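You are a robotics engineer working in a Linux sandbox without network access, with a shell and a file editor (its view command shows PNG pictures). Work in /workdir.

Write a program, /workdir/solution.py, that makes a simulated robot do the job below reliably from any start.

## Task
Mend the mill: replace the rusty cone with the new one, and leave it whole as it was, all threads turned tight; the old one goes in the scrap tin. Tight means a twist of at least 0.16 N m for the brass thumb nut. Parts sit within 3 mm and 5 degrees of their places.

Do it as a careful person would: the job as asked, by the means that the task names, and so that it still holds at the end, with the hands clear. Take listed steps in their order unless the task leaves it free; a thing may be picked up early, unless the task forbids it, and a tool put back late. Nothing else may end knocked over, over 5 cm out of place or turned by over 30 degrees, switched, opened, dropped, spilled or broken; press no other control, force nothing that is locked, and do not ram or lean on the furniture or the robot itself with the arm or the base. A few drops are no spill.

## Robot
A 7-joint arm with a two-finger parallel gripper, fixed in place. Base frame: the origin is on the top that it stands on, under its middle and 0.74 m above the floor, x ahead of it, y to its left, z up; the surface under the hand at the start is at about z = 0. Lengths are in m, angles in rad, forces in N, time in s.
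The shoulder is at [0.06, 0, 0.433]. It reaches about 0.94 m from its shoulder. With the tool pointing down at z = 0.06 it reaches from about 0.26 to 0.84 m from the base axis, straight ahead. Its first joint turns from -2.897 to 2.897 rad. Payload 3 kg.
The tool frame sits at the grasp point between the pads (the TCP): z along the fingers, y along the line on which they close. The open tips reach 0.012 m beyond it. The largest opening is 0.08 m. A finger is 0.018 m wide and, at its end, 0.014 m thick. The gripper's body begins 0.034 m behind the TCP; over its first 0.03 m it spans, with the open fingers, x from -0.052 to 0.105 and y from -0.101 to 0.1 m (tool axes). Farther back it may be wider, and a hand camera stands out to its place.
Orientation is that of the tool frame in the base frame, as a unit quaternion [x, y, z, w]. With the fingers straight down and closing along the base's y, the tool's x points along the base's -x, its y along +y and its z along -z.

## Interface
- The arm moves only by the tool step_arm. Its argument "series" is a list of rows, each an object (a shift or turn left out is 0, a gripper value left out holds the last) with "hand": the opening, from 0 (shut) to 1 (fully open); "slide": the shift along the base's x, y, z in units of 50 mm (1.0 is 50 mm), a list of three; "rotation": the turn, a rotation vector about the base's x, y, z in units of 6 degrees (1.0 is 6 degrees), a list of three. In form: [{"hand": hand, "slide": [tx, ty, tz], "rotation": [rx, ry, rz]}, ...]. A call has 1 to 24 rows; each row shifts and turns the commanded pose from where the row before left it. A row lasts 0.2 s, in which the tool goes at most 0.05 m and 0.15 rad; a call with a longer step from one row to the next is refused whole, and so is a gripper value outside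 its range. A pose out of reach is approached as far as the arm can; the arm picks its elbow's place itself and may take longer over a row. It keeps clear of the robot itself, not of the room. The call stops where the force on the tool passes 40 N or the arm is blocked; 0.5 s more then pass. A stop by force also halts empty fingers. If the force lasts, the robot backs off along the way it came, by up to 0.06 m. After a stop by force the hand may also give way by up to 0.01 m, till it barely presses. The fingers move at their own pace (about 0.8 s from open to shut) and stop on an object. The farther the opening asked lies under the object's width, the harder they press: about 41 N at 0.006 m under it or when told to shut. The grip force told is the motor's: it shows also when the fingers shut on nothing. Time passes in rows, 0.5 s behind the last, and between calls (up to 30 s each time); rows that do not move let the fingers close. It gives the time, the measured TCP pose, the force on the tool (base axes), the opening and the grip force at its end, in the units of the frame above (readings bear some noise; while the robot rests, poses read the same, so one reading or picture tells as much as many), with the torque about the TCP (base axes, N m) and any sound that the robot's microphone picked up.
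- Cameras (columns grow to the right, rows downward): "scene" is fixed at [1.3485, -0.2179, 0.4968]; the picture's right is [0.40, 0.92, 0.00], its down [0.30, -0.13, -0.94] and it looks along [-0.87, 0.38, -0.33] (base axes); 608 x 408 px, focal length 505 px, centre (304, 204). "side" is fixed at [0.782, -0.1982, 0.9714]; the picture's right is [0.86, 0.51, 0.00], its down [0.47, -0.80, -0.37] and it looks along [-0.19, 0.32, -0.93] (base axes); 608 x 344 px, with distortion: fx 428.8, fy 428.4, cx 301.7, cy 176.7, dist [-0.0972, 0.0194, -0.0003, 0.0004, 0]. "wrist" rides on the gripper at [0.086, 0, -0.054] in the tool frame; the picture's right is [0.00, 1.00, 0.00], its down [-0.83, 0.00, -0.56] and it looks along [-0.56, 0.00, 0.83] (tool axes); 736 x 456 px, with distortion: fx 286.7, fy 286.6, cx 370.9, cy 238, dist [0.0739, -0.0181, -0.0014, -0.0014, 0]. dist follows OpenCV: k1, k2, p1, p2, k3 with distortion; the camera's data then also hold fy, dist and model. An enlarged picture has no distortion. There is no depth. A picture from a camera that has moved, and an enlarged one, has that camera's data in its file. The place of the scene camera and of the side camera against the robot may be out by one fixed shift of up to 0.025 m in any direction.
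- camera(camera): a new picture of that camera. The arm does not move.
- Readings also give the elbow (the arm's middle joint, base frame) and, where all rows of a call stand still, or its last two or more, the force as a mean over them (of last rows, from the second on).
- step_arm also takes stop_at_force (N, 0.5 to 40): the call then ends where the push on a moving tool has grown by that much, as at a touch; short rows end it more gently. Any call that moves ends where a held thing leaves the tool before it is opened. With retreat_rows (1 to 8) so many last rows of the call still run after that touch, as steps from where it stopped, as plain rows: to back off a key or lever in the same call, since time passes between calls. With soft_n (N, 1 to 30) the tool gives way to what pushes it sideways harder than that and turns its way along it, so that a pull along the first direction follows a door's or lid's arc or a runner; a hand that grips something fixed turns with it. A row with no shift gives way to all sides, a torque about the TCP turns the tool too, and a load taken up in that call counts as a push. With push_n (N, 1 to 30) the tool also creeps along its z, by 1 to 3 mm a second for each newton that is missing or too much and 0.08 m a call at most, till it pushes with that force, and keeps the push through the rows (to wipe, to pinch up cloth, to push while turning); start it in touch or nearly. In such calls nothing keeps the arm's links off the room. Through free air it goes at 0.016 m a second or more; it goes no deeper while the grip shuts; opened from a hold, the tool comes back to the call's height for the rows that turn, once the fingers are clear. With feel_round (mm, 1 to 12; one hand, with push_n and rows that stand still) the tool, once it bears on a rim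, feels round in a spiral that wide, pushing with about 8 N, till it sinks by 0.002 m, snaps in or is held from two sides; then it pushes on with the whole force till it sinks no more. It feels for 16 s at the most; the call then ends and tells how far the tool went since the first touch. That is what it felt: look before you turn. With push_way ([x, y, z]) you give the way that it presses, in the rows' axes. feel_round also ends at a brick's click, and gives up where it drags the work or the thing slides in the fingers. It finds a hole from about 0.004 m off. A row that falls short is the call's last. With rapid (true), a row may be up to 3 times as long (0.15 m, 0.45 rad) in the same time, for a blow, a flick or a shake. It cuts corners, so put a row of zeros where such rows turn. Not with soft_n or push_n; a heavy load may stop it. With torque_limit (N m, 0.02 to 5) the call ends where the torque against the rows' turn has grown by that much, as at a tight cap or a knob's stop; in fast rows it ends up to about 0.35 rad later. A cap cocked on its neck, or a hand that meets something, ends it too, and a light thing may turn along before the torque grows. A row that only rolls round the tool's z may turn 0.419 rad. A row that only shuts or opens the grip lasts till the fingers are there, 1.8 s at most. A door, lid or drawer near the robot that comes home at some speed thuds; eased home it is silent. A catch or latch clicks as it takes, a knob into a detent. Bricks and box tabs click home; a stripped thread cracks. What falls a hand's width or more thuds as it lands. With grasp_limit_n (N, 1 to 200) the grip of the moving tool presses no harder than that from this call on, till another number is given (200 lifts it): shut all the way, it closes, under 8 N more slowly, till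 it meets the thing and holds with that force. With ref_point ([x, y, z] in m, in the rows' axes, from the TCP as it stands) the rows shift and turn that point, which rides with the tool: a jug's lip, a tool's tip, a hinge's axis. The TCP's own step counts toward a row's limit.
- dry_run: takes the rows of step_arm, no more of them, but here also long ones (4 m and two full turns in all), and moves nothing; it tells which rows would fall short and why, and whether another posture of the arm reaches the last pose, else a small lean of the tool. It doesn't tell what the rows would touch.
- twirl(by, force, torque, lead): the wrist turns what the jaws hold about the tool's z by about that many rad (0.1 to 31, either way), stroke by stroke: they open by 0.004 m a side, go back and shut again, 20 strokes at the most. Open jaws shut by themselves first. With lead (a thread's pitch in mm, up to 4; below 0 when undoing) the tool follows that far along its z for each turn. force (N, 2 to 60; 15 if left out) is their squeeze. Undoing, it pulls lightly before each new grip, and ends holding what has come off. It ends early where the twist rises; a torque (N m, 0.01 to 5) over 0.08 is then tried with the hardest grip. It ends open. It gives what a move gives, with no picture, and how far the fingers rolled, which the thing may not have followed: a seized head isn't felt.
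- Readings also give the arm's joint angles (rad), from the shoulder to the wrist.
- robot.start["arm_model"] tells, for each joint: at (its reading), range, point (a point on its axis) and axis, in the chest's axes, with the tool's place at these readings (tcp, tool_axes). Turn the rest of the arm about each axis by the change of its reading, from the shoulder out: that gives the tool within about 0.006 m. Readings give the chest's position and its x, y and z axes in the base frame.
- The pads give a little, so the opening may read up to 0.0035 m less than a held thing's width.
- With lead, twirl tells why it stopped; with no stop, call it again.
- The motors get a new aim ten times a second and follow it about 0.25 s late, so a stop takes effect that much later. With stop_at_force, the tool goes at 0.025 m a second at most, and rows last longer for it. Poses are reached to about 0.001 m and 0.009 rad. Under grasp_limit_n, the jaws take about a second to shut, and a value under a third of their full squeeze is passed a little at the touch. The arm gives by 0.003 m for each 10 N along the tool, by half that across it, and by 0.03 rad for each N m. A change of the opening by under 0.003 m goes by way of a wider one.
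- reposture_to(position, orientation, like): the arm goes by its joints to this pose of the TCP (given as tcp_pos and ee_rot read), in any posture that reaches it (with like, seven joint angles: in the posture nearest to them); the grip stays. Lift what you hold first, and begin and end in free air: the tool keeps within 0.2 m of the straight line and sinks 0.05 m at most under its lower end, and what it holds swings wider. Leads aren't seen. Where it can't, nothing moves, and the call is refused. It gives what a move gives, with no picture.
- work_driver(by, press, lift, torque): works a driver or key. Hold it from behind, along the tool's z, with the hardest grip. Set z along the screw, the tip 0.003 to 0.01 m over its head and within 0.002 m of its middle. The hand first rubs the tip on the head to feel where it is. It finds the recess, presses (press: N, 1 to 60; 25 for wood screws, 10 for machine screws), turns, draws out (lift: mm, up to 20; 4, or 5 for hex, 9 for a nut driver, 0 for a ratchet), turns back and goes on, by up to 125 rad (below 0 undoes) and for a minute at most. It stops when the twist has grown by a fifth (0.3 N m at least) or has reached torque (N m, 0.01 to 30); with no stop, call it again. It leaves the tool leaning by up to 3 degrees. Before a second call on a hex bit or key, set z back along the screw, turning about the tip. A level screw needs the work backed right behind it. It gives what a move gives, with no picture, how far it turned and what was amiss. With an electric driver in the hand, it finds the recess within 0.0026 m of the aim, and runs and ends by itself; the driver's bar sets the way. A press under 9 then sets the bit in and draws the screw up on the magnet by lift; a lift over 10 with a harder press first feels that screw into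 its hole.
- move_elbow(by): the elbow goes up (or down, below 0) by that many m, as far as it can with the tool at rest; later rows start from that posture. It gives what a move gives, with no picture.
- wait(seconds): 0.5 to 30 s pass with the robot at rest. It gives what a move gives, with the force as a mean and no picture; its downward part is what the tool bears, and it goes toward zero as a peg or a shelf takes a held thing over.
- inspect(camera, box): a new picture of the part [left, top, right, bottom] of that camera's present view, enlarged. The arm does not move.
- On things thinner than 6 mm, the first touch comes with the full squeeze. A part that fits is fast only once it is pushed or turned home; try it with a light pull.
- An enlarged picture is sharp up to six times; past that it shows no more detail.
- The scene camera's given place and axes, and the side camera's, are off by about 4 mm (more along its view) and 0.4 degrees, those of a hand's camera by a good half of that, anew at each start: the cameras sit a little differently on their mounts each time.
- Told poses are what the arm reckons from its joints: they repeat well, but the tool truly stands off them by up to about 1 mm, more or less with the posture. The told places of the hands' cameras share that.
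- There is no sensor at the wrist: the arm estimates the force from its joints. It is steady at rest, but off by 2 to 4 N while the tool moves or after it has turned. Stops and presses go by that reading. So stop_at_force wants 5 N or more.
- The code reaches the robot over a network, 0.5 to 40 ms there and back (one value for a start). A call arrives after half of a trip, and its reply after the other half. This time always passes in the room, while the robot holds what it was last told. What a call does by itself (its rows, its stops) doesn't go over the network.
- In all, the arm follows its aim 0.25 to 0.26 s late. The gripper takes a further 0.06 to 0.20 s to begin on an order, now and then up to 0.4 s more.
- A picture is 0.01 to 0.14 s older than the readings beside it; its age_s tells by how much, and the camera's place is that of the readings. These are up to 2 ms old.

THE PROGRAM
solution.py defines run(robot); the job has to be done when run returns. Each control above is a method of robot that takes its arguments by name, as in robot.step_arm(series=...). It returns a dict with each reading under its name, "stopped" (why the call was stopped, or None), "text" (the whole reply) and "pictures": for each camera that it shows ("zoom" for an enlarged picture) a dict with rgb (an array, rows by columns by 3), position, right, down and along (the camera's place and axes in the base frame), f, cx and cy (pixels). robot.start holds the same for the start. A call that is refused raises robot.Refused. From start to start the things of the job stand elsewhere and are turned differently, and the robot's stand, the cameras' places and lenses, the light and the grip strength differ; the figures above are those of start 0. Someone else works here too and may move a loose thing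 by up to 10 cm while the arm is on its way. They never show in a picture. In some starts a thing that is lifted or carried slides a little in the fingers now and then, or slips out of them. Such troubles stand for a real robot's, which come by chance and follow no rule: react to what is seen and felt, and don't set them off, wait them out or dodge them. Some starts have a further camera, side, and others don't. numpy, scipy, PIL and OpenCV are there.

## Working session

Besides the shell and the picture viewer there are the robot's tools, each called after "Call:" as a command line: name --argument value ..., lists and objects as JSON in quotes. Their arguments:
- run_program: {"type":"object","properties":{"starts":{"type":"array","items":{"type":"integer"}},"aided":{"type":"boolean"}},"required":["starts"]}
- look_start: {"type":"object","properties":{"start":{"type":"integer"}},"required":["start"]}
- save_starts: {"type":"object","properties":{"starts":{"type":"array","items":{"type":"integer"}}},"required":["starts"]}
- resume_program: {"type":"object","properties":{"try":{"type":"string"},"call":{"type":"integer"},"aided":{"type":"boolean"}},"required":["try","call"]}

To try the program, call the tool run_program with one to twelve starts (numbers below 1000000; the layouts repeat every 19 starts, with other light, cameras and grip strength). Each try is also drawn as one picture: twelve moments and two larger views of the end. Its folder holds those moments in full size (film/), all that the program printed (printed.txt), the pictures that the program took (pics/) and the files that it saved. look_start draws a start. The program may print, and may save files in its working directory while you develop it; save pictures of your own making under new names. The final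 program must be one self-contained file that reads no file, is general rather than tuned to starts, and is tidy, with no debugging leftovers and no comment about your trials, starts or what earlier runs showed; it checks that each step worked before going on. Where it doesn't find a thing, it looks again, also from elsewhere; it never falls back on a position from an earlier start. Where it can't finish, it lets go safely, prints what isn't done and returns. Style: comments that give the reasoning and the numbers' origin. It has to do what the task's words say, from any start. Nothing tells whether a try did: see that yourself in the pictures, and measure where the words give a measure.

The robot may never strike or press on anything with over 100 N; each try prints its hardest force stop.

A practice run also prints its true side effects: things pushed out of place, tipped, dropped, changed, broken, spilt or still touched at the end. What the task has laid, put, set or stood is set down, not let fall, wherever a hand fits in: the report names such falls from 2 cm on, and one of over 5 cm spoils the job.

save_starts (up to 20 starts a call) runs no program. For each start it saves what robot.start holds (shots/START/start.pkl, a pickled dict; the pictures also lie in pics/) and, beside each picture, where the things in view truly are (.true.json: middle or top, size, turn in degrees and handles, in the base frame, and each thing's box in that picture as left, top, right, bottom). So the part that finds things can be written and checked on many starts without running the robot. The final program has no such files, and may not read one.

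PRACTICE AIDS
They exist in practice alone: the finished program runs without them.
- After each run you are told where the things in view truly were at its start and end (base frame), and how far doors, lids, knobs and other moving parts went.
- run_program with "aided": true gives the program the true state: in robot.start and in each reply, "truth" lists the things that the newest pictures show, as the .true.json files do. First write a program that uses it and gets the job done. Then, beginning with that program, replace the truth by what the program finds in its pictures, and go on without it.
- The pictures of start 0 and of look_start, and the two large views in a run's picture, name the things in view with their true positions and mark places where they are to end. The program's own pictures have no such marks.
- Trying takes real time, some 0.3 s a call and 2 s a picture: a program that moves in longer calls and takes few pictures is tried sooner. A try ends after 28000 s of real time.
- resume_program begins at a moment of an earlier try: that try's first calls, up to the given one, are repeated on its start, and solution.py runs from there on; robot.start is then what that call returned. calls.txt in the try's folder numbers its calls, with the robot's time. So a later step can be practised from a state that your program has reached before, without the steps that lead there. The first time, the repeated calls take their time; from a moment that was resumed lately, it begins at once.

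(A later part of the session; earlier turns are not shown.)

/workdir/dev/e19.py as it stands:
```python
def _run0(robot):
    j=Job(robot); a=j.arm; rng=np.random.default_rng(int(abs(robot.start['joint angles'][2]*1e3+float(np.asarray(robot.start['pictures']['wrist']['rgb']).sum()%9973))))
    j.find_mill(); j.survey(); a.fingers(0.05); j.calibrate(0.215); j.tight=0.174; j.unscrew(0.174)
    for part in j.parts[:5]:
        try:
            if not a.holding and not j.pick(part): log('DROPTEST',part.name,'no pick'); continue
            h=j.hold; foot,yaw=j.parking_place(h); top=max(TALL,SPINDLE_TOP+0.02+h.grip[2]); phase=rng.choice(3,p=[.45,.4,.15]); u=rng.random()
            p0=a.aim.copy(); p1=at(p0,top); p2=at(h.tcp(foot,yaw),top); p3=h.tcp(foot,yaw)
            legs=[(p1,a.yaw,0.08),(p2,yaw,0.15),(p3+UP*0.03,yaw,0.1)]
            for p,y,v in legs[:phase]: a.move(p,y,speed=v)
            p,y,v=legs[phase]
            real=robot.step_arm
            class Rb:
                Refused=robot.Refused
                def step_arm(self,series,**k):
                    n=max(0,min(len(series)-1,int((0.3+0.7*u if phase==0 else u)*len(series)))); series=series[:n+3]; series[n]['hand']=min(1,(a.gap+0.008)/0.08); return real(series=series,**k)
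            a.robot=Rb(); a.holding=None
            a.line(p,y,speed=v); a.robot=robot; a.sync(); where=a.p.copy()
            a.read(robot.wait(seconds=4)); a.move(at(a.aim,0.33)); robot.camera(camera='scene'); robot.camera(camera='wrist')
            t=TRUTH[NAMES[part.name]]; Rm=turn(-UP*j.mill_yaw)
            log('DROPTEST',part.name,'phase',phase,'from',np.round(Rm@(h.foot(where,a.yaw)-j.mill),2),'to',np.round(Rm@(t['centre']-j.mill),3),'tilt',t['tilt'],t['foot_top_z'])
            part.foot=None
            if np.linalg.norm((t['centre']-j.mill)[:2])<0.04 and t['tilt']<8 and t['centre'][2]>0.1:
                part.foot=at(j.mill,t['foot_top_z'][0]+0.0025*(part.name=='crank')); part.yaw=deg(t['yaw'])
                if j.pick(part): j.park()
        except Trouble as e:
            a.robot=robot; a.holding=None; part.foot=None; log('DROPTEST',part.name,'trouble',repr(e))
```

Call:
run_program --starts '[19,20,21,22,23,25,26,27,30,31,33,36]' --aided true

```text
start 19: the program ran to its end; ended at 309 s after 179 calls; force stops 0; side effects: none; picture: runs/032_start19/film.png
truly, at the start (base frame, m): new cone middle [0.715, 0.081, 0.045], turned -3.0 degrees; brass hopper middle [0.55, 0.12, 0.117], turned 0.0 degrees; hopper lid middle [0.55, 0.12, 0.146], turned 0.0 degrees; mill crank middle [0.585, 0.12, 0.176], turned 0.0 degrees; brass thumb nut middle [0.55, 0.12, 0.182], turned 0.0 degrees; scrap top [0.792, 0.193, 0.004], turned 0.0 degrees
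truly, at the end (base frame, m): new cone middle [0.715, 0.081, 0.045], turned -3.0 degrees; brass hopper middle [0.345, 0.24, 0.024], turned 12.0 degrees; hopper lid middle [0.655, -0.03, 0.012], turned 120.0 degrees; mill crank middle [0.452, -0.101, 0.008], turned 126.0 degrees; brass thumb nut middle [0.565, -0.045, 0.008], turned 60.0 degrees; rusty cone middle [0.415, 0.195, 0.045], turned -60.0 degrees; scrap top [0.792, 0.193, 0.004], turned 0.0 degrees; poppy mill leaflet middle [0.635, 0.398, 0.133], turned 0.0 degrees; scrap tin middle [0.792, 0.193, 0.015], turned 0.0 degrees

start 20: the program ran to its end; ended at 273 s after 167 calls; force stops 0; side effects: pm hopper on the floor; pm cone old was dropped, not set down; picture: runs/032_start20/film.png
truly, at the start (base frame, m): new cone middle [0.686, 0.104, 0.045], turned 143.0 degrees; brass hopper middle [0.5, 0.12, 0.117], turned 0.0 degrees; hopper lid middle [0.5, 0.12, 0.146], turned 0.0 degrees; mill crank middle [0.535, 0.12, 0.176], turned 0.0 degrees; brass thumb nut middle [0.5, 0.12, 0.182], turned 0.0 degrees; scrap top [0.748, 0.241, 0.004], turned 4.0 degrees; poppy mill leaflet middle [0.383, 0.38, 0.133], turned 8.0 degrees
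truly, at the end (base frame, m): new cone middle [0.686, 0.104, 0.045], turned 143.0 degrees; brass hopper middle [0.262, -0.211, -0.716], turned -22.0 degrees; hopper lid middle [0.7, 0.026, 0.012], turned 116.0 degrees; mill crank middle [0.64, -0.046, 0.019], turned -1.0 degrees; brass thumb nut middle [0.516, -0.045, 0.008], turned 60.0 degrees; rusty cone middle [0.619, 0.015, 0.045], turned -30.0 degrees; scrap top [0.748, 0.241, 0.004], turned 4.0 degrees; scrap tin middle [0.748, 0.241, 0.015], turned 4.0 degrees

start 21: the program ran to its end; ended at 257 s after 165 calls; force stops 0; side effects: pm crank was dropped, not set down; pm nut was dropped, not set down; pm hopper was dropped, not set down; picture: runs/032_start21/film.png
truly, at the start (base frame, m): new cone middle [0.648, 0.04, 0.045], turned 80.0 degrees; brass hopper middle [0.5, 0.12, 0.117], turned 0.0 degrees; hopper lid middle [0.5, 0.12, 0.146], turned 0.0 degrees; mill crank middle [0.535, 0.12, 0.176], turned 0.0 degrees; brass thumb nut middle [0.5, 0.12, 0.182], turned 0.0 degrees; scrap top [0.711, 0.179, 0.004], turned 83.0 degrees
truly, at the end (base frame, m): new cone middle [0.648, 0.04, 0.045], turned 80.0 degrees; brass hopper middle [0.378, -0.015, 0.024], turned -30.0 degrees; hopper lid middle [0.483, -0.067, 0.019], turned 121.0 degrees; mill crank middle [0.662, 0.142, 0.015], turned -122.0 degrees; brass thumb nut middle [0.485, -0.047, 0.009], turned -58.0 degrees; rusty cone middle [0.395, 0.239, 0.045], turned -30.0 degrees; scrap top [0.714, 0.179, 0.004], turned 85.0 degrees; poppy mill leaflet middle [0.496, 0.46, 0.133], turned -1.0 degrees; scrap tin middle [0.714, 0.179, 0.015], turned 85.0 degrees

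start 22: the program ran to its end; ended at 313 s after 185 calls; force stops 0; side effects: none; picture: runs/032_start22/film.png
truly, at the start (base frame, m): new cone middle [0.415, 0.364, 0.045], turned -175.0 degrees; brass hopper middle [0.304, 0.403, 0.117], turned 45.0 degrees; hopper lid middle [0.304, 0.403, 0.146], turned 45.0 degrees; mill crank middle [0.329, 0.428, 0.176], turned 45.0 degrees; brass thumb nut middle [0.304, 0.403, 0.182], turned 45.0 degrees; scrap top [0.607, 0.516, 0.004], turned 21.0 degrees; poppy mill leaflet middle [0.055, 0.497, 0.133], turned 47.0 degrees
truly, at the end (base frame, m): new cone middle [0.415, 0.364, 0.045], turned -175.0 degrees; brass hopper middle [0.289, 0.209, 0.024], turned 34.0 degrees; hopper lid middle [0.41, 0.254, 0.012], turned 120.0 degrees; mill crank middle [0.515, 0.461, 0.019], turned -99.0 degrees; brass thumb nut middle [0.379, 0.583, 0.008], turned -150.0 degrees; rusty cone middle [0.409, 0.524, 0.045], turned -150.0 degrees; scrap top [0.608, 0.516, 0.004], turned 20.0 degrees; scrap tin middle [0.608, 0.516, 0.015], turned 20.0 degrees; poppy mill leaflet middle [0.055, 0.497, 0.133], turned 47.0 degrees

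start 23: the program ran to its end; ended at 260 s after 155 calls; force stops 0; side effects: pm cone old was dropped, not set down; pm hopper was dropped, not set down; pm nut was dropped, not set down; pm crank was dropped, not set down; picture: runs/032_start23/film.png
truly, at the start (base frame, m): new cone middle [0.759, 0.1, 0.045], turned -29.0 degrees; brass hopper middle [0.55, 0.12, 0.117], turned 0.0 degrees; hopper lid middle [0.55, 0.12, 0.146], turned 0.0 degrees; mill crank middle [0.585, 0.12, 0.176], turned 0.0 degrees; brass thumb nut middle [0.55, 0.12, 0.182], turned 0.0 degrees; scrap top [0.804, -0.015, 0.004], turned -9.0 degrees
truly, at the end (base frame, m): new cone middle [0.759, 0.1, 0.045], turned -29.0 degrees; brass hopper middle [0.479, -0.099, 0.036], turned -31.0 degrees; hopper lid middle [0.641, -0.045, 0.012], turned 150.0 degrees; mill crank middle [0.586, -0.113, 0.019], turned 22.0 degrees; brass thumb nut middle [0.561, -0.015, 0.008], turned -99.0 degrees; rusty cone middle [0.487, -0.075, 0.023], turned -111.0 degrees; scrap top [0.804, -0.015, 0.004], turned -9.0 degrees; scrap tin middle [0.804, -0.015, 0.015], turned -9.0 degrees

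start 25: the program ran to its end; ended at 312 s after 178 calls; force stops 0; side effects: none; picture: runs/032_start25/film.png
truly, at the start (base frame, m): new cone middle [-0.01, -0.521, 0.045], turned -85.0 degrees; brass hopper middle [0.12, -0.35, 0.117], turned -90.0 degrees; hopper lid middle [0.12, -0.35, 0.146], turned -90.0 degrees; mill crank middle [0.12, -0.385, 0.176], turned -90.0 degrees; brass thumb nut middle [0.12, -0.35, 0.182], turned -90.0 degrees; scrap top [0.168, -0.705, 0.004], turned -59.0 degrees; poppy mill leaflet middle [0.466, -0.438, 0.133], turned -92.0 degrees
truly, at the end (base frame, m): new cone middle [-0.01, -0.521, 0.045], turned -85.0 degrees; brass hopper middle [0.255, -0.423, 0.03], turned -108.0 degrees; hopper lid middle [-0.06, -0.409, 0.012], turned -30.0 degrees; mill crank middle [0.12, -0.512, 0.019], turned -31.0 degrees; brass thumb nut middle [0.225, -0.5, 0.008], turned -105.0 degrees; rusty cone middle [0.255, -0.425, 0.045], turned -120.0 degrees; scrap top [0.168, -0.705, 0.004], turned -59.0 degrees; poppy mill leaflet middle [0.466, -0.438, 0.133], turned -92.0 degrees; scrap tin middle [0.168, -0.705, 0.015], turned -59.0 degrees

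start 26: the program ran to its end; ended at 274 s after 160 calls; force stops 0; side effects: none; picture: runs/032_start26/film.png
truly, at the start (base frame, m): new cone middle [0.155, 0.497, 0.045], turned -72.0 degrees; brass hopper middle [0.233, 0.403, 0.117], turned 45.0 degrees; hopper lid middle [0.233, 0.403, 0.146], turned 45.0 degrees; mill crank middle [0.258, 0.428, 0.176], turned 45.0 degrees; brass thumb nut middle [0.233, 0.403, 0.182], turned 45.0 degrees; scrap top [0.367, 0.623, 0.004], turned 176.0 degrees; poppy mill leaflet middle [0.064, 0.68, 0.133], turned 48.0 degrees
truly, at the end (base frame, m): new cone middle [0.155, 0.497, 0.045], turned -72.0 degrees; brass hopper middle [0.367, 0.478, 0.03], turned -135.0 degrees; hopper lid middle [0.205, 0.613, 0.012], turned 142.0 degrees; mill crank middle [0.373, 0.55, 0.024], turned -138.0 degrees; brass thumb nut middle [0.399, 0.389, 0.008], turned -150.0 degrees; rusty cone middle [0.368, 0.478, 0.045], turned -150.0 degrees; scrap top [0.367, 0.623, 0.004], turned 176.0 degrees; scrap tin middle [0.367, 0.623, 0.015], turned 176.0 degrees; poppy mill leaflet middle [0.062, 0.68, 0.133], turned 48.0 degrees

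start 27: the program ran to its end; ended at 229 s after 159 calls; force stops 0; side effects: pm cone old on the floor; pm cone old was dropped, not set down; pm crank was dropped, not set down; pm hopper was dropped, not set down; pm nut was dropped, not set down; pm lid was dropped, not set down; picture: runs/032_start27/film.png
truly, at the start (base frame, m): new cone middle [0.606, -0.322, 0.045], turned 109.0 degrees; brass hopper middle [0.403, -0.233, 0.117], turned -45.0 degrees; hopper lid middle [0.403, -0.233, 0.146], turned -45.0 degrees; mill crank middle [0.428, -0.258, 0.176], turned -45.0 degrees; brass thumb nut middle [0.403, -0.233, 0.182], turned -45.0 degrees; scrap top [0.616, -0.498, 0.004], turned -23.0 degrees
truly, at the end (base frame, m): new cone middle [0.606, -0.322, 0.045], turned 109.0 degrees; brass hopper middle [0.412, -0.529, 0.024], turned -61.0 degrees; hopper lid middle [0.328, -0.374, 0.022], turned -122.0 degrees; mill crank middle [0.529, -0.397, 0.014], turned -14.0 degrees; brass thumb nut middle [0.326, -0.381, 0.008], turned 163.0 degrees; rusty cone middle [-0.047, -0.93, -0.727], turned 172.0 degrees; scrap top [0.62, -0.5, 0.004], turned -22.0 degrees; poppy mill leaflet middle [0.594, -0.103, 0.133], turned -43.0 degrees

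start 30: the program ran to its end; ended at 285 s after 169 calls; force stops 0; side effects: pm cone old is still touched; picture: runs/032_start30/film.png
truly, at the start (base frame, m): new cone middle [0.432, 0.011, 0.045], turned -58.0 degrees; brass hopper middle [0.45, 0.12, 0.117], turned 0.0 degrees; hopper lid middle [0.45, 0.12, 0.146], turned 0.0 degrees; mill crank middle [0.485, 0.12, 0.176], turned 0.0 degrees; brass thumb nut middle [0.45, 0.12, 0.182], turned 0.0 degrees; scrap top [0.698, 0.007, 0.004], turned -39.0 degrees
truly, at the end (base frame, m): new cone middle [0.432, 0.011, 0.045], turned -58.0 degrees; brass hopper middle [0.329, -0.062, 0.024], turned -29.0 degrees; hopper lid middle [0.538, -0.046, 0.02], turned 31.0 degrees; mill crank middle [0.708, 0.117, 0.019], turned 132.0 degrees; brass thumb nut middle [0.562, -0.036, 0.008], turned -112.0 degrees; rusty cone middle [0.724, 0.138, 0.049], turned 60.0 degrees; scrap top [0.698, 0.007, 0.004], turned -39.0 degrees; scrap tin middle [0.698, 0.007, 0.015], turned -39.0 degrees; poppy mill leaflet middle [0.431, 0.338, 0.133], turned -12.0 degrees

start 31: the program ran to its end; ended at 266 s after 163 calls; force stops 0; side effects: pm hopper is still touched; picture: runs/032_start31/film.png
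truly, at the start (base frame, m): new cone middle [0.498, 0.441, 0.045], turned -77.0 degrees; brass hopper middle [0.445, 0.262, 0.117], turned 45.0 degrees; hopper lid middle [0.445, 0.262, 0.146], turned 45.0 degrees; mill crank middle [0.47, 0.287, 0.176], turned 45.0 degrees; brass thumb nut middle [0.445, 0.262, 0.182], turned 45.0 degrees; scrap top [0.651, 0.377, 0.004], turned 155.0 degrees; poppy mill leaflet middle [0.288, 0.483, 0.133], turned 52.0 degrees
truly, at the end (base frame, m): new cone middle [0.498, 0.441, 0.045], turned -77.0 degrees; brass hopper middle [0.438, 0.257, 0.132], turned 50.0 degrees; hopper lid middle [0.475, 0.082, 0.019], turned 120.0 degrees; mill crank middle [0.457, 0.112, 0.019], turned 73.0 degrees; brass thumb nut middle [0.595, 0.187, 0.008], turned -180.0 degrees; rusty cone middle [0.445, 0.262, 0.128], turned 45.0 degrees; scrap top [0.651, 0.377, 0.004], turned 155.0 degrees; poppy mill leaflet middle [0.288, 0.483, 0.133], turned 52.0 degrees; scrap tin middle [0.651, 0.377, 0.015], turned 155.0 degrees

start 33: the program ran to its end; ended at 269 s after 165 calls; force stops 0; side effects: pm hopper on the floor; pm nut was dropped, not set down; pm lid was dropped, not set down; pm hopper was dropped, not set down; picture: runs/032_start33/film.png
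truly, at the start (base frame, m): new cone middle [0.386, 0.532, 0.045], turned 54.0 degrees; brass hopper middle [0.304, 0.403, 0.117], turned 45.0 degrees; hopper lid middle [0.304, 0.403, 0.146], turned 45.0 degrees; mill crank middle [0.329, 0.428, 0.176], turned 45.0 degrees; brass thumb nut middle [0.304, 0.403, 0.182], turned 45.0 degrees; scrap top [0.502, 0.625, 0.004], turned -63.0 degrees; poppy mill leaflet middle [0.094, 0.626, 0.133], turned 49.0 degrees
truly, at the end (base frame, m): new cone middle [0.386, 0.532, 0.045], turned 54.0 degrees; brass hopper middle [0.875, -0.607, -0.703], turned -92.0 degrees; hopper lid middle [0.485, 0.372, 0.012], turned 180.0 degrees; mill crank middle [0.449, 0.554, 0.023], turned -129.0 degrees; brass thumb nut middle [0.393, 0.359, 0.008], turned 19.0 degrees; rusty cone middle [0.424, 0.299, 0.045], turned -120.0 degrees; scrap top [0.502, 0.625, 0.004], turned -63.0 degrees; scrap tin middle [0.502, 0.625, 0.015], turned -63.0 degrees

start 36: the program ran to its end; ended at 303 s after 186 calls; force stops 0; side effects: pm hopper was dropped, not set down; pm nut was dropped, not set down; pm crank was dropped, not set down; picture: runs/032_start36/film.png
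truly, at the start (base frame, m): new cone middle [0.495, 0.493, 0.045], turned -76.0 degrees; brass hopper middle [0.339, 0.438, 0.117], turned 45.0 degrees; hopper lid middle [0.339, 0.438, 0.146], turned 45.0 degrees; mill crank middle [0.364, 0.463, 0.176], turned 45.0 degrees; brass thumb nut middle [0.339, 0.438, 0.182], turned 45.0 degrees; scrap top [0.521, 0.719, 0.004], turned 49.0 degrees; poppy mill leaflet middle [0.149, 0.593, 0.133], turned 44.0 degrees
truly, at the end (base frame, m): new cone middle [0.495, 0.493, 0.045], turned -76.0 degrees; brass hopper middle [0.279, 0.259, 0.024], turned 2.0 degrees; hopper lid middle [0.4, 0.26, 0.02], turned -30.0 degrees; mill crank middle [0.494, 0.592, 0.01], turned -137.0 degrees; brass thumb nut middle [0.413, 0.296, 0.008], turned -25.0 degrees; rusty cone middle [0.459, 0.333, 0.045], turned 150.0 degrees; scrap top [0.521, 0.719, 0.004], turned 49.0 degrees; poppy mill leaflet middle [0.149, 0.593, 0.133], turned 44.0 degrees; scrap tin middle [0.521, 0.719, 0.015], turned 49.0 degrees
```

```bash
cd /workdir && grep -h DROPTEST runs/032_*/log.txt | sed 's/  */ /g; s/DROPTEST //' | sort | cut -c1-110
```

```text
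crank phase 0 from [ 0. -0. 0.27] to [0.038 0. 0.179] tilt 15 [0.147, 0.211]
crank phase 0 from [-0. -0. 0.27] to [0.202 0.006 0.023] tilt 172 [-0.002, 0.049]
crank phase 0 from [-0. 0. 0.25] to [ 0.035 -0. 0.176] tilt 3 [0.154, 0.197]
crank phase 0 from [-0. 0. 0.27] to [ 0.038 -0.001 0.179] tilt 14 [0.148, 0.21]
crank phase 0 from [0. 0. 0.25] to [0.035 0.001 0.179] tilt 4 [0.156, 0.201]
crank phase 1 from [ 0.02 -0. 0.27] to [ 0.19 -0.108 0.019] tilt 0 [0.0, 0.038]
crank phase 1 from [ 0.04 -0.06 0.27] to [ 0.184 -0.035 0.014] tilt 90 [-0.003, 0.031]
crank phase 1 from [ 0.06 -0.18 0.27] to [ 0.039 -0.232 0.019] tilt 0 [0.0, 0.038]
crank phase 1 from [-0.08 -0.16 0.27] to [-0.098 -0.114 0.019] tilt 0 [0.0, 0.038]
crank phase 1 from [0.18 0.03 0.27] to [ 0.162 -0. 0.019] tilt 0 [0.0, 0.038]
crank phase 1 from [0.27 0.02 0.27] to [0.259 0.001 0.019] tilt 0 [0.0, 0.038]
crank phase 2 from [-0.08 -0.18 0.18] to [-0.098 -0.221 0.008] tilt 157 [-0.029, 0.045]
crank trouble Dropped(<<run_path>.Part object at 0x7f5835fb6210>)
hopper phase 0 from [ 0. -0. 0.23] to [0.001 0.007 0.12 ] tilt 11 [0.087, 0.153]
hopper phase 0 from [-0. -0. 0.22] to [0.001 0.001 0.117] tilt 0 [0.093, 0.14]
hopper phase 0 from [-0. -0. 0.23] to [ 0. -0. 0.117] tilt 0 [0.093, 0.14]
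hopper phase 0 from [-0. -0. 0.23] to [ 0.002 -0.008 0.12 ] tilt 11 [0.088, 0.153]
hopper phase 0 from [0. 0. 0.23] to [-0. -0. 0.117] tilt 0 [0.093, 0.14]
hopper phase 1 from [ 0.12 -0.12 0.23] to [ 0.216 -0.203 0.024] tilt 0 [0.0, 0.047]
hopper phase 1 from [-0.02 0.01 0.23] to [-0.205 0.12 0.024] tilt 0 [0.0, 0.047]
hopper phase 1 from [-0.04 -0.01 0.23] to [-0.012 -0. 0.157] tilt 49 [0.106, 0.207]
hopper phase 1 from [-0.05 -0.05 0.23] to [-0.004 -0.008 0.12 ] tilt 11 [0.085, 0.155]
hopper phase 1 from [-0.06 -0.06 0.23] to [-0.186 -1.012 -0.703] tilt 66 [-0.76, -0.647]
hopper phase 1 from [-0.11 -0.13 0.23] to [-0.238 -0.33 -0.716] tilt 0 [-0.74, -0.693]
hopper phase 2 from [-0.12 -0.14 0.17] to [-0.122 -0.135 0.024] tilt 0 [0.0, 0.047]
lid phase 0 from [ 0. -0. 0.26] to [-0. 0. 0.146] tilt 0 [0.134, 0.157]
lid phase 0 from [-0. -0. 0.22] to [-0. -0. 0.146] tilt 0 [0.134, 0.157]
lid phase 0 from [-0. -0. 0.24] to [ 0.001 -0. 0.146] tilt 0 [0.134, 0.157]
lid phase 0 from [-0. -0. 0.24] to [-0. -0. 0.146] tilt 0 [0.134, 0.157]
lid phase 0 from [-0. -0. 0.26] to [ 0.001 -0.001 0.146] tilt 0 [0.134, 0.157]
lid phase 0 from [-0. -0. 0.26] to [-0.002 0. 0.146] tilt 0 [0.134, 0.157]
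lid phase 0 from [0. 0. 0.24] to [-0.001 -0. 0.146] tilt 0 [0.134, 0.157]
lid phase 1 from [ 0.11 -0.04 0.26] to [0.129 0.169 0.012] tilt 180 [0.0, 0.023]
lid phase 1 from [ 0.12 -0.09 0.26] to [ 0.046 -0.153 0.022] tilt 0 [0.01, 0.033]
lid phase 1 from [ 0.25 -0.12 0.26] to [ 0.2 -0.093 0.012] tilt 0 [0.0, 0.023]
lid phase 2 from [ 0.09 -0.16 0.03] to [ 0.091 -0.164 0.02 ] tilt 13 [-0.003, 0.042]
lid phase 2 from [-0.02 -0.18 0.03] to [-0.016 -0.184 0.02 ] tilt 13 [-0.005, 0.045]
nut phase 0 from [ 0. -0. 0.25] to [-0. -0. 0.19] tilt 0 [0.182, 0.198]
nut phase 0 from [-0. -0. 0.27] to [-0. -0. 0.19] tilt 0 [0.182, 0.198]
nut phase 0 from [-0. -0. 0.27] to [-0. 0.001 0.19 ] tilt 0 [0.182, 0.198]
nut phase 0 from [-0. 0. 0.27] to [-0. 0. 0.19] tilt 0 [0.182, 0.198]
nut phase 0 from [-0. 0. 0.27] to [-0. 0.001 0.19 ] tilt 0 [0.182, 0.198]
nut phase 1 from [ 0.02 -0.15 0.27] to [ 0.013 -0.135 0.008] tilt 0 [0.0, 0.016]
nut phase 1 from [ 0.04 -0.13 0.27] to [ 0.032 -0.095 0.008] tilt 0 [0.0, 0.016]
nut phase 1 from [ 0.05 -0.06 0.27] to [-0. 0. 0.19] tilt 0 [0.182, 0.198]
nut phase 1 from [ 0.12 -0.16 0.27] to [ 0.114 -0.154 0.008] tilt 0 [0.0, 0.016]
nut phase 1 from [-0.05 -0.16 0.27] to [-0.048 -0.153 0.008] tilt 0 [0.0, 0.016]
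nut phase 2 from [ 0.05 -0.16 0.23] to [ 0.053 -0.159 0.008] tilt 0 [0.0, 0.016]
nut phase 2 from [-0.02 -0.16 0.23] to [-0.015 -0.165 0.008] tilt 0 [0.0, 0.016]
rusty cone no pick
rusty cone phase 0 from [ 0. -0. 0.21] to [ 0.001 -0. 0.128] tilt 0 [0.083, 0.173]
rusty cone phase 0 from [-0. -0. 0.17] to [ 0. -0.001 0.128] tilt 0 [0.083, 0.173]
rusty cone phase 0 from [-0. -0. 0.19] to [-0. 0. 0.128] tilt 0 [0.083, 0.173]
rusty cone phase 0 from [-0. -0. 0.2] to [ 0. -0. 0.128] tilt 0 [0.083, 0.173]
rusty cone phase 0 from [-0. -0. 0.2] to [-0. 0. 0.128] tilt 0 [0.083, 0.173]
rusty cone phase 0 from [-0. -0. 0.2] to [-0. 0.001 0.128] tilt 0 [0.083, 0.173]
rusty cone phase 0 from [0. 0. 0.2] to [-0. -0. 0.128] tilt 0 [0.083, 0.173]
rusty cone phase 1 from [ 0.04 -0.14 0.2 ] to [ 0.175 -0.811 -0.727] tilt 97 [-0.75, -0.705]
rusty cone phase 1 from [-0.04 -0.15 0.2 ] to [-0.06 -0.196 0.023] tilt 82 [0.0, 0.047]
rusty cone phase 2 from [ 0.12 -0.11 0.1 ] to [ 0.119 -0.104 0.045] tilt 0 [0.0, 0.09]
rusty cone phase 2 from [0.08 0.13 0.03] to [0.075 0.135 0.045] tilt 0 [0.0, 0.09]
```

```bash
cd /workdir && cat mk.sh && wc -l src/*.py dev/*.py && cat src/a_head.py src/b_arm.py
```

```text
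#!/bin/bash
cd /workdir; cat src/[a-z]_*.py dev/dbg.py dev/rec.py "$@" dev/tail.py > solution.py; python -m pyflakes solution.py 2>/dev/null | head; python -c "import ast;ast.parse(open('/workdir/solution.py').read())"
   45 src/a_head.py
  179 src/b_arm.py
   65 src/c_picture.py
  147 src/d_fit.py
   95 src/e_parts.py
  114 src/f_eyes.py
   96 src/g_table.py
  439 src/h_job.py
   67 dev/base.py
   38 dev/dbg.py
   21 dev/e1.py
   42 dev/e10.py
   12 dev/e11.py
    8 dev/e12.py
   10 dev/e13.py
   43 dev/e14.py
   11 dev/e15.py
   13 dev/e16.py
   20 dev/e17.py
   12 dev/e18.py
   27 dev/e19.py
   29 dev/e2.py
   23 dev/e3.py
   35 dev/e4.py
   26 dev/e5.py
   17 dev/e6.py
   24 dev/e7.py
   40 dev/e8.py
    7 dev/e9.py
   23 dev/geo.py
   31 dev/off.py
    1 dev/p.py
   65 dev/rec.py
    6 dev/sum.py
   10 dev/tail.py
 1841 total
import cv2
import numpy as np
from scipy import ndimage
from scipy.optimize import least_squares
from scipy.spatial.transform import Rotation

UP = np.array([0.0, 0.0, 1.0])
deg = np.radians


class Trouble(Exception):
    """A step could not be done; the text says which."""


class Dropped(Trouble):
    """The held part has left the fingers."""


def say(*words):
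    print(*words, flush=True)


def wrap(angle, period=2 * np.pi):
    return (angle + period / 2) % period - period / 2


def heading(angle):
    return np.array([np.cos(angle), np.sin(angle), 0.0])


def at(xy, z):
    return np.array([xy[0], xy[1], z], float)


def turn(vector):
    return cv2.Rodrigues(np.asarray(vector, float))[0]


def turn_of(matrix):
    return Rotation.from_matrix(matrix).as_rotvec()


def hand_axes(yaw, lean=0.0):
    """Tool axes: fingers down, the camera looking along `yaw`; a lean above 0 raises the camera's side."""
    return turn([0, 0, yaw]) @ turn([0, lean, 0]) @ np.diag([-1.0, 1.0, -1.0])


# ---------------------------------------------------------------------------------------------
# The arm
# ---------------------------------------------------------------------------------------------

class Kinematics:
    """The arm's own model, used to judge reach and to keep the elbow up."""

    def __init__(self, start):
        model = start["arm_model"]
        origin, axes = np.array(start["chest position"]), np.array(start["chest axes"]).T
        self.zero = np.array(model["at"])
        self.low, self.high = np.array(model["range"]).T
        self.points = origin + np.array(model["point"]) @ axes.T
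        self.axes = np.array(model["axis"]) @ axes.T
        self.axes /= np.linalg.norm(self.axes, axis=1)[:, None]
        self.tcp = origin + axes @ model["tcp"]
        self.tool = axes @ np.array(model["tool_axes"]).T
        self.shoulder = self.points[0]

    def bearing(self, p):
        return np.arctan2(p[1] - self.shoulder[1], p[0] - self.shoulder[0])

    def forward(self, q):
        """TCP, tool axes, and each joint's point and axis at the joint angles q."""
        R, t, points, axes = np.eye(3), np.zeros(3), [], []
        for point, axis, angle in zip(self.points, self.axes, q - self.zero):
            points.append(R @ point + t)
            axes.append(R @ axis)
            step = turn(axis * angle)
            t = t + R @ (point - step @ point)
            R = R @ step
        return R @ self.tcp + t, R @ self.tool, np.array(points), np.array(axes)

    def posture(self, p, yaw, lean=0.0):
        """Elbow-up joint angles for a pose, or None. `yaw` counts whole turns: the last joint follows it."""
        goal, bearing = hand_axes(yaw, lean), self.bearing(p)
        roll = bearing - yaw
        q = np.array([bearing, 0.3, 0.0, 2.1, -lean * np.sin(roll), 0.7 + 0.7 * lean * np.cos(roll), roll])
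        stiff = np.array([1.0, 1.0, 0.15, 1.0, 0.7, 1.0, 1.0])      # the third joint swings the elbow out
        for _ in range(40):
            tcp, axes, points, joints = self.forward(q)
            error = np.r_[p - tcp, 0.3 * cv2.Rodrigues(goal @ axes.T)[0].ravel()]
            if np.abs(error).max() < 3e-4:
                return q if self.margin(q) > 0.1 else None
            J = np.vstack([np.cross(joints, tcp - points).T, 0.3 * joints.T]) * stiff
            step = stiff * (J.T @ np.linalg.solve(J @ J.T + 2e-4 * np.eye(6), error))
            q = q + step * min(1.0, 0.4 / np.abs(step).max())
        return None

    def margin(self, q):
        """Least distance of a joint from its stop; an almost straight elbow (0.5 rad) counts as one."""
        return min((q - self.low).min(), (self.high - q).min(), q[3] - 0.5)


class Arm:
    """Moves to absolute poses. The robot takes shifts of its commanded pose, so that is tracked here."""

    def __init__(self, robot):
        self.robot, self.kin = robot, Kinematics(robot.start)
        self.holding = None
        self.read(robot.start)
        self.sync()

    def read(self, reply):
        self.reply = reply
        self.p = np.array(reply["tcp_pos"])
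        self.R = Rotation.from_quat(reply["ee_rot"]).as_matrix()
        self.q = np.array(reply["joint angles"])
        self.gap = reply["finger_gap"]
        self.force = np.array(reply.get("mean force", reply["ft_force"]))
        return reply

    def sync(self):
        """Take the measured pose for the commanded one, as the robot does after a stop."""
        self.aim, self.aim_R = self.p.copy(), self.R
        guess = self.q[0] + self.q[2] * np.cos(self.q[1]) - self.q[6]
        self.yaw = guess + wrap(np.arctan2(-self.R[0, 1], self.R[1, 1]) - guess)
        self.lean = np.arctan2(self.R[2, 0], -self.R[2, 2])

    def send(self, poses, **options):
        """Run through the poses (place, axes), a row each. True if the last one was reached."""
        rows = []
        for p, R in poses:
            rows.append({"slide": ((p - self.aim) / 0.05).tolist(),
                         "rotation": (turn_of(R @ self.aim_R.T) / deg(6)).tolist()})
            self.aim, self.aim_R = p, R
        stopped = False
        for first in range(0, len(rows), 24):
            reply = self.read(self.robot.step_arm(series=rows[first:first + 24], **options))
            stopped = bool(reply["stopped"]) or "out of reach" in reply["text"]
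            if stopped:
                break
        off = np.linalg.norm(self.p - self.aim) > 0.004 or np.linalg.norm(turn_of(self.R @ self.aim_R.T)) > 0.04
        if stopped or off:
            self.sync()
        self.check_hold()
        return not (stopped or off)

    def check_hold(self):
        # The thinnest thing held is the hopper's rim, which reads 4 mm.
        if self.holding and (self.gap < 0.002 or "left the tool" in (self.reply["stopped"] or "")):
            name, self.holding = self.holding, None
            raise Dropped(name)

    def line(self, p, yaw=None, lean=None, speed=0.15, eased=True, **options):
        """One straight move; eased moves start and end gently. True if it arrived."""
        p = np.array(p, float)
        start, end = np.r_[self.aim, self.yaw, self.lean], np.r_[p, self.yaw, self.lean]
        end[3:] = [old if new is None else new for old, new in zip(end[3:], (yaw, lean))]
        way = end - start
        # A row lasts 0.2 s and may turn 0.15 rad; an eased move peaks at pi / 2 of its mean pace.
        rows = max(np.linalg.norm(way[:3]) / min(0.2 * speed, 0.03), np.linalg.norm(way[3:]) / 0.085, 1)
        share = np.linspace(0, 1, int(np.ceil(rows)) + 1)[1:]
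        if eased:
            share = (1 - np.cos(np.pi * share)) / 2
        steps = start + share[:, None] * way
        self.yaw, self.lean = end[3:]
        return self.send([(s[:3], hand_axes(s[3], s[4])) for s in steps], **options)

    def move(self, p, yaw=None, lean=None, speed=0.15):
        """A straight move through free air, which has to arrive."""
        yaw, lean = self.yaw if yaw is None else yaw, self.lean if lean is None else lean
        for _ in range(3):
            if self.line(p, yaw, lean, speed):
                return
            if "force" in (self.reply["stopped"] or ""):
                raise Trouble("the hand met something on its way")
            if self.p[2] > 0.24:
                self.raise_elbow(0.0)
        raise Trouble("the arm cannot reach %s" % np.round(p, 3))

    def raise_elbow(self, slack=0.5):
        """The elbow wanders as the hand turns and travels; bring it back up, the hand staying in place."""
        q = self.kin.posture(self.aim, self.yaw, self.lean)
        if q is None or np.abs(q - self.q).max() <= slack:
            return
        yaw, lean, aim = self.yaw, self.lean, self.aim
        try:
            self.read(self.robot.reposture_to(position=aim.tolist(), like=q.tolist(),
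                                              orientation=Rotation.from_matrix(hand_axes(yaw, lean)).as_quat().tolist()))
        except self.robot.Refused:
            return
        self.sync()
        self.check_hold()
        self.line(aim, yaw, lean)

    def settle(self, p, tolerance=0.0005):
        """Friction leaves the TCP up to 1 mm off its aim; nudge it till it is near enough."""
        p = np.array(p, float)
        for _ in range(4):
            error = p - self.p
            if np.linalg.norm(error[:2]) < tolerance and abs(error[2]) < 0.0008:
                break
            self.aim = p - 0.6 * error
            self.send([(p, self.aim_R)])

    def touch(self, z, force=5.0, speed=0.005):
        """Down to z or to a touch; True at a touch. At 5 mm/s the 0.25 s lag of a stop costs about 1 mm."""
        return not self.line(at(self.aim, z), speed=speed, eased=False, stop_at_force=force)

    def feel_round(self, push):
        """Press straight down with `push` N and let the robot feel for the hole within 4 mm."""
        self.read(self.robot.step_arm(series=[{}] * 3, push_n=push, push_way=[0, 0, -1], feel_round=4))
        self.sync()
        self.check_hold()

    def roll(self, angle, rise=0.0, pace=0.4, **options):
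        """Turn the upright hand about its own axis, in rows of `pace` rad."""
        share = np.linspace(0, 1, int(np.ceil(abs(angle) / pace)) + 1)[1:]
        poses = [(self.aim + UP * rise * s, turn(UP * angle * s) @ self.aim_R) for s in share]
        self.yaw += angle
        return self.send(poses, **options)

    def fingers(self, gap, squeeze=200):
        self.holding = None
        self.read(self.robot.step_arm(series=[{"hand": float(np.clip(gap / 0.08, 0, 1))}], grasp_limit_n=squeeze))
        return self.gap
```

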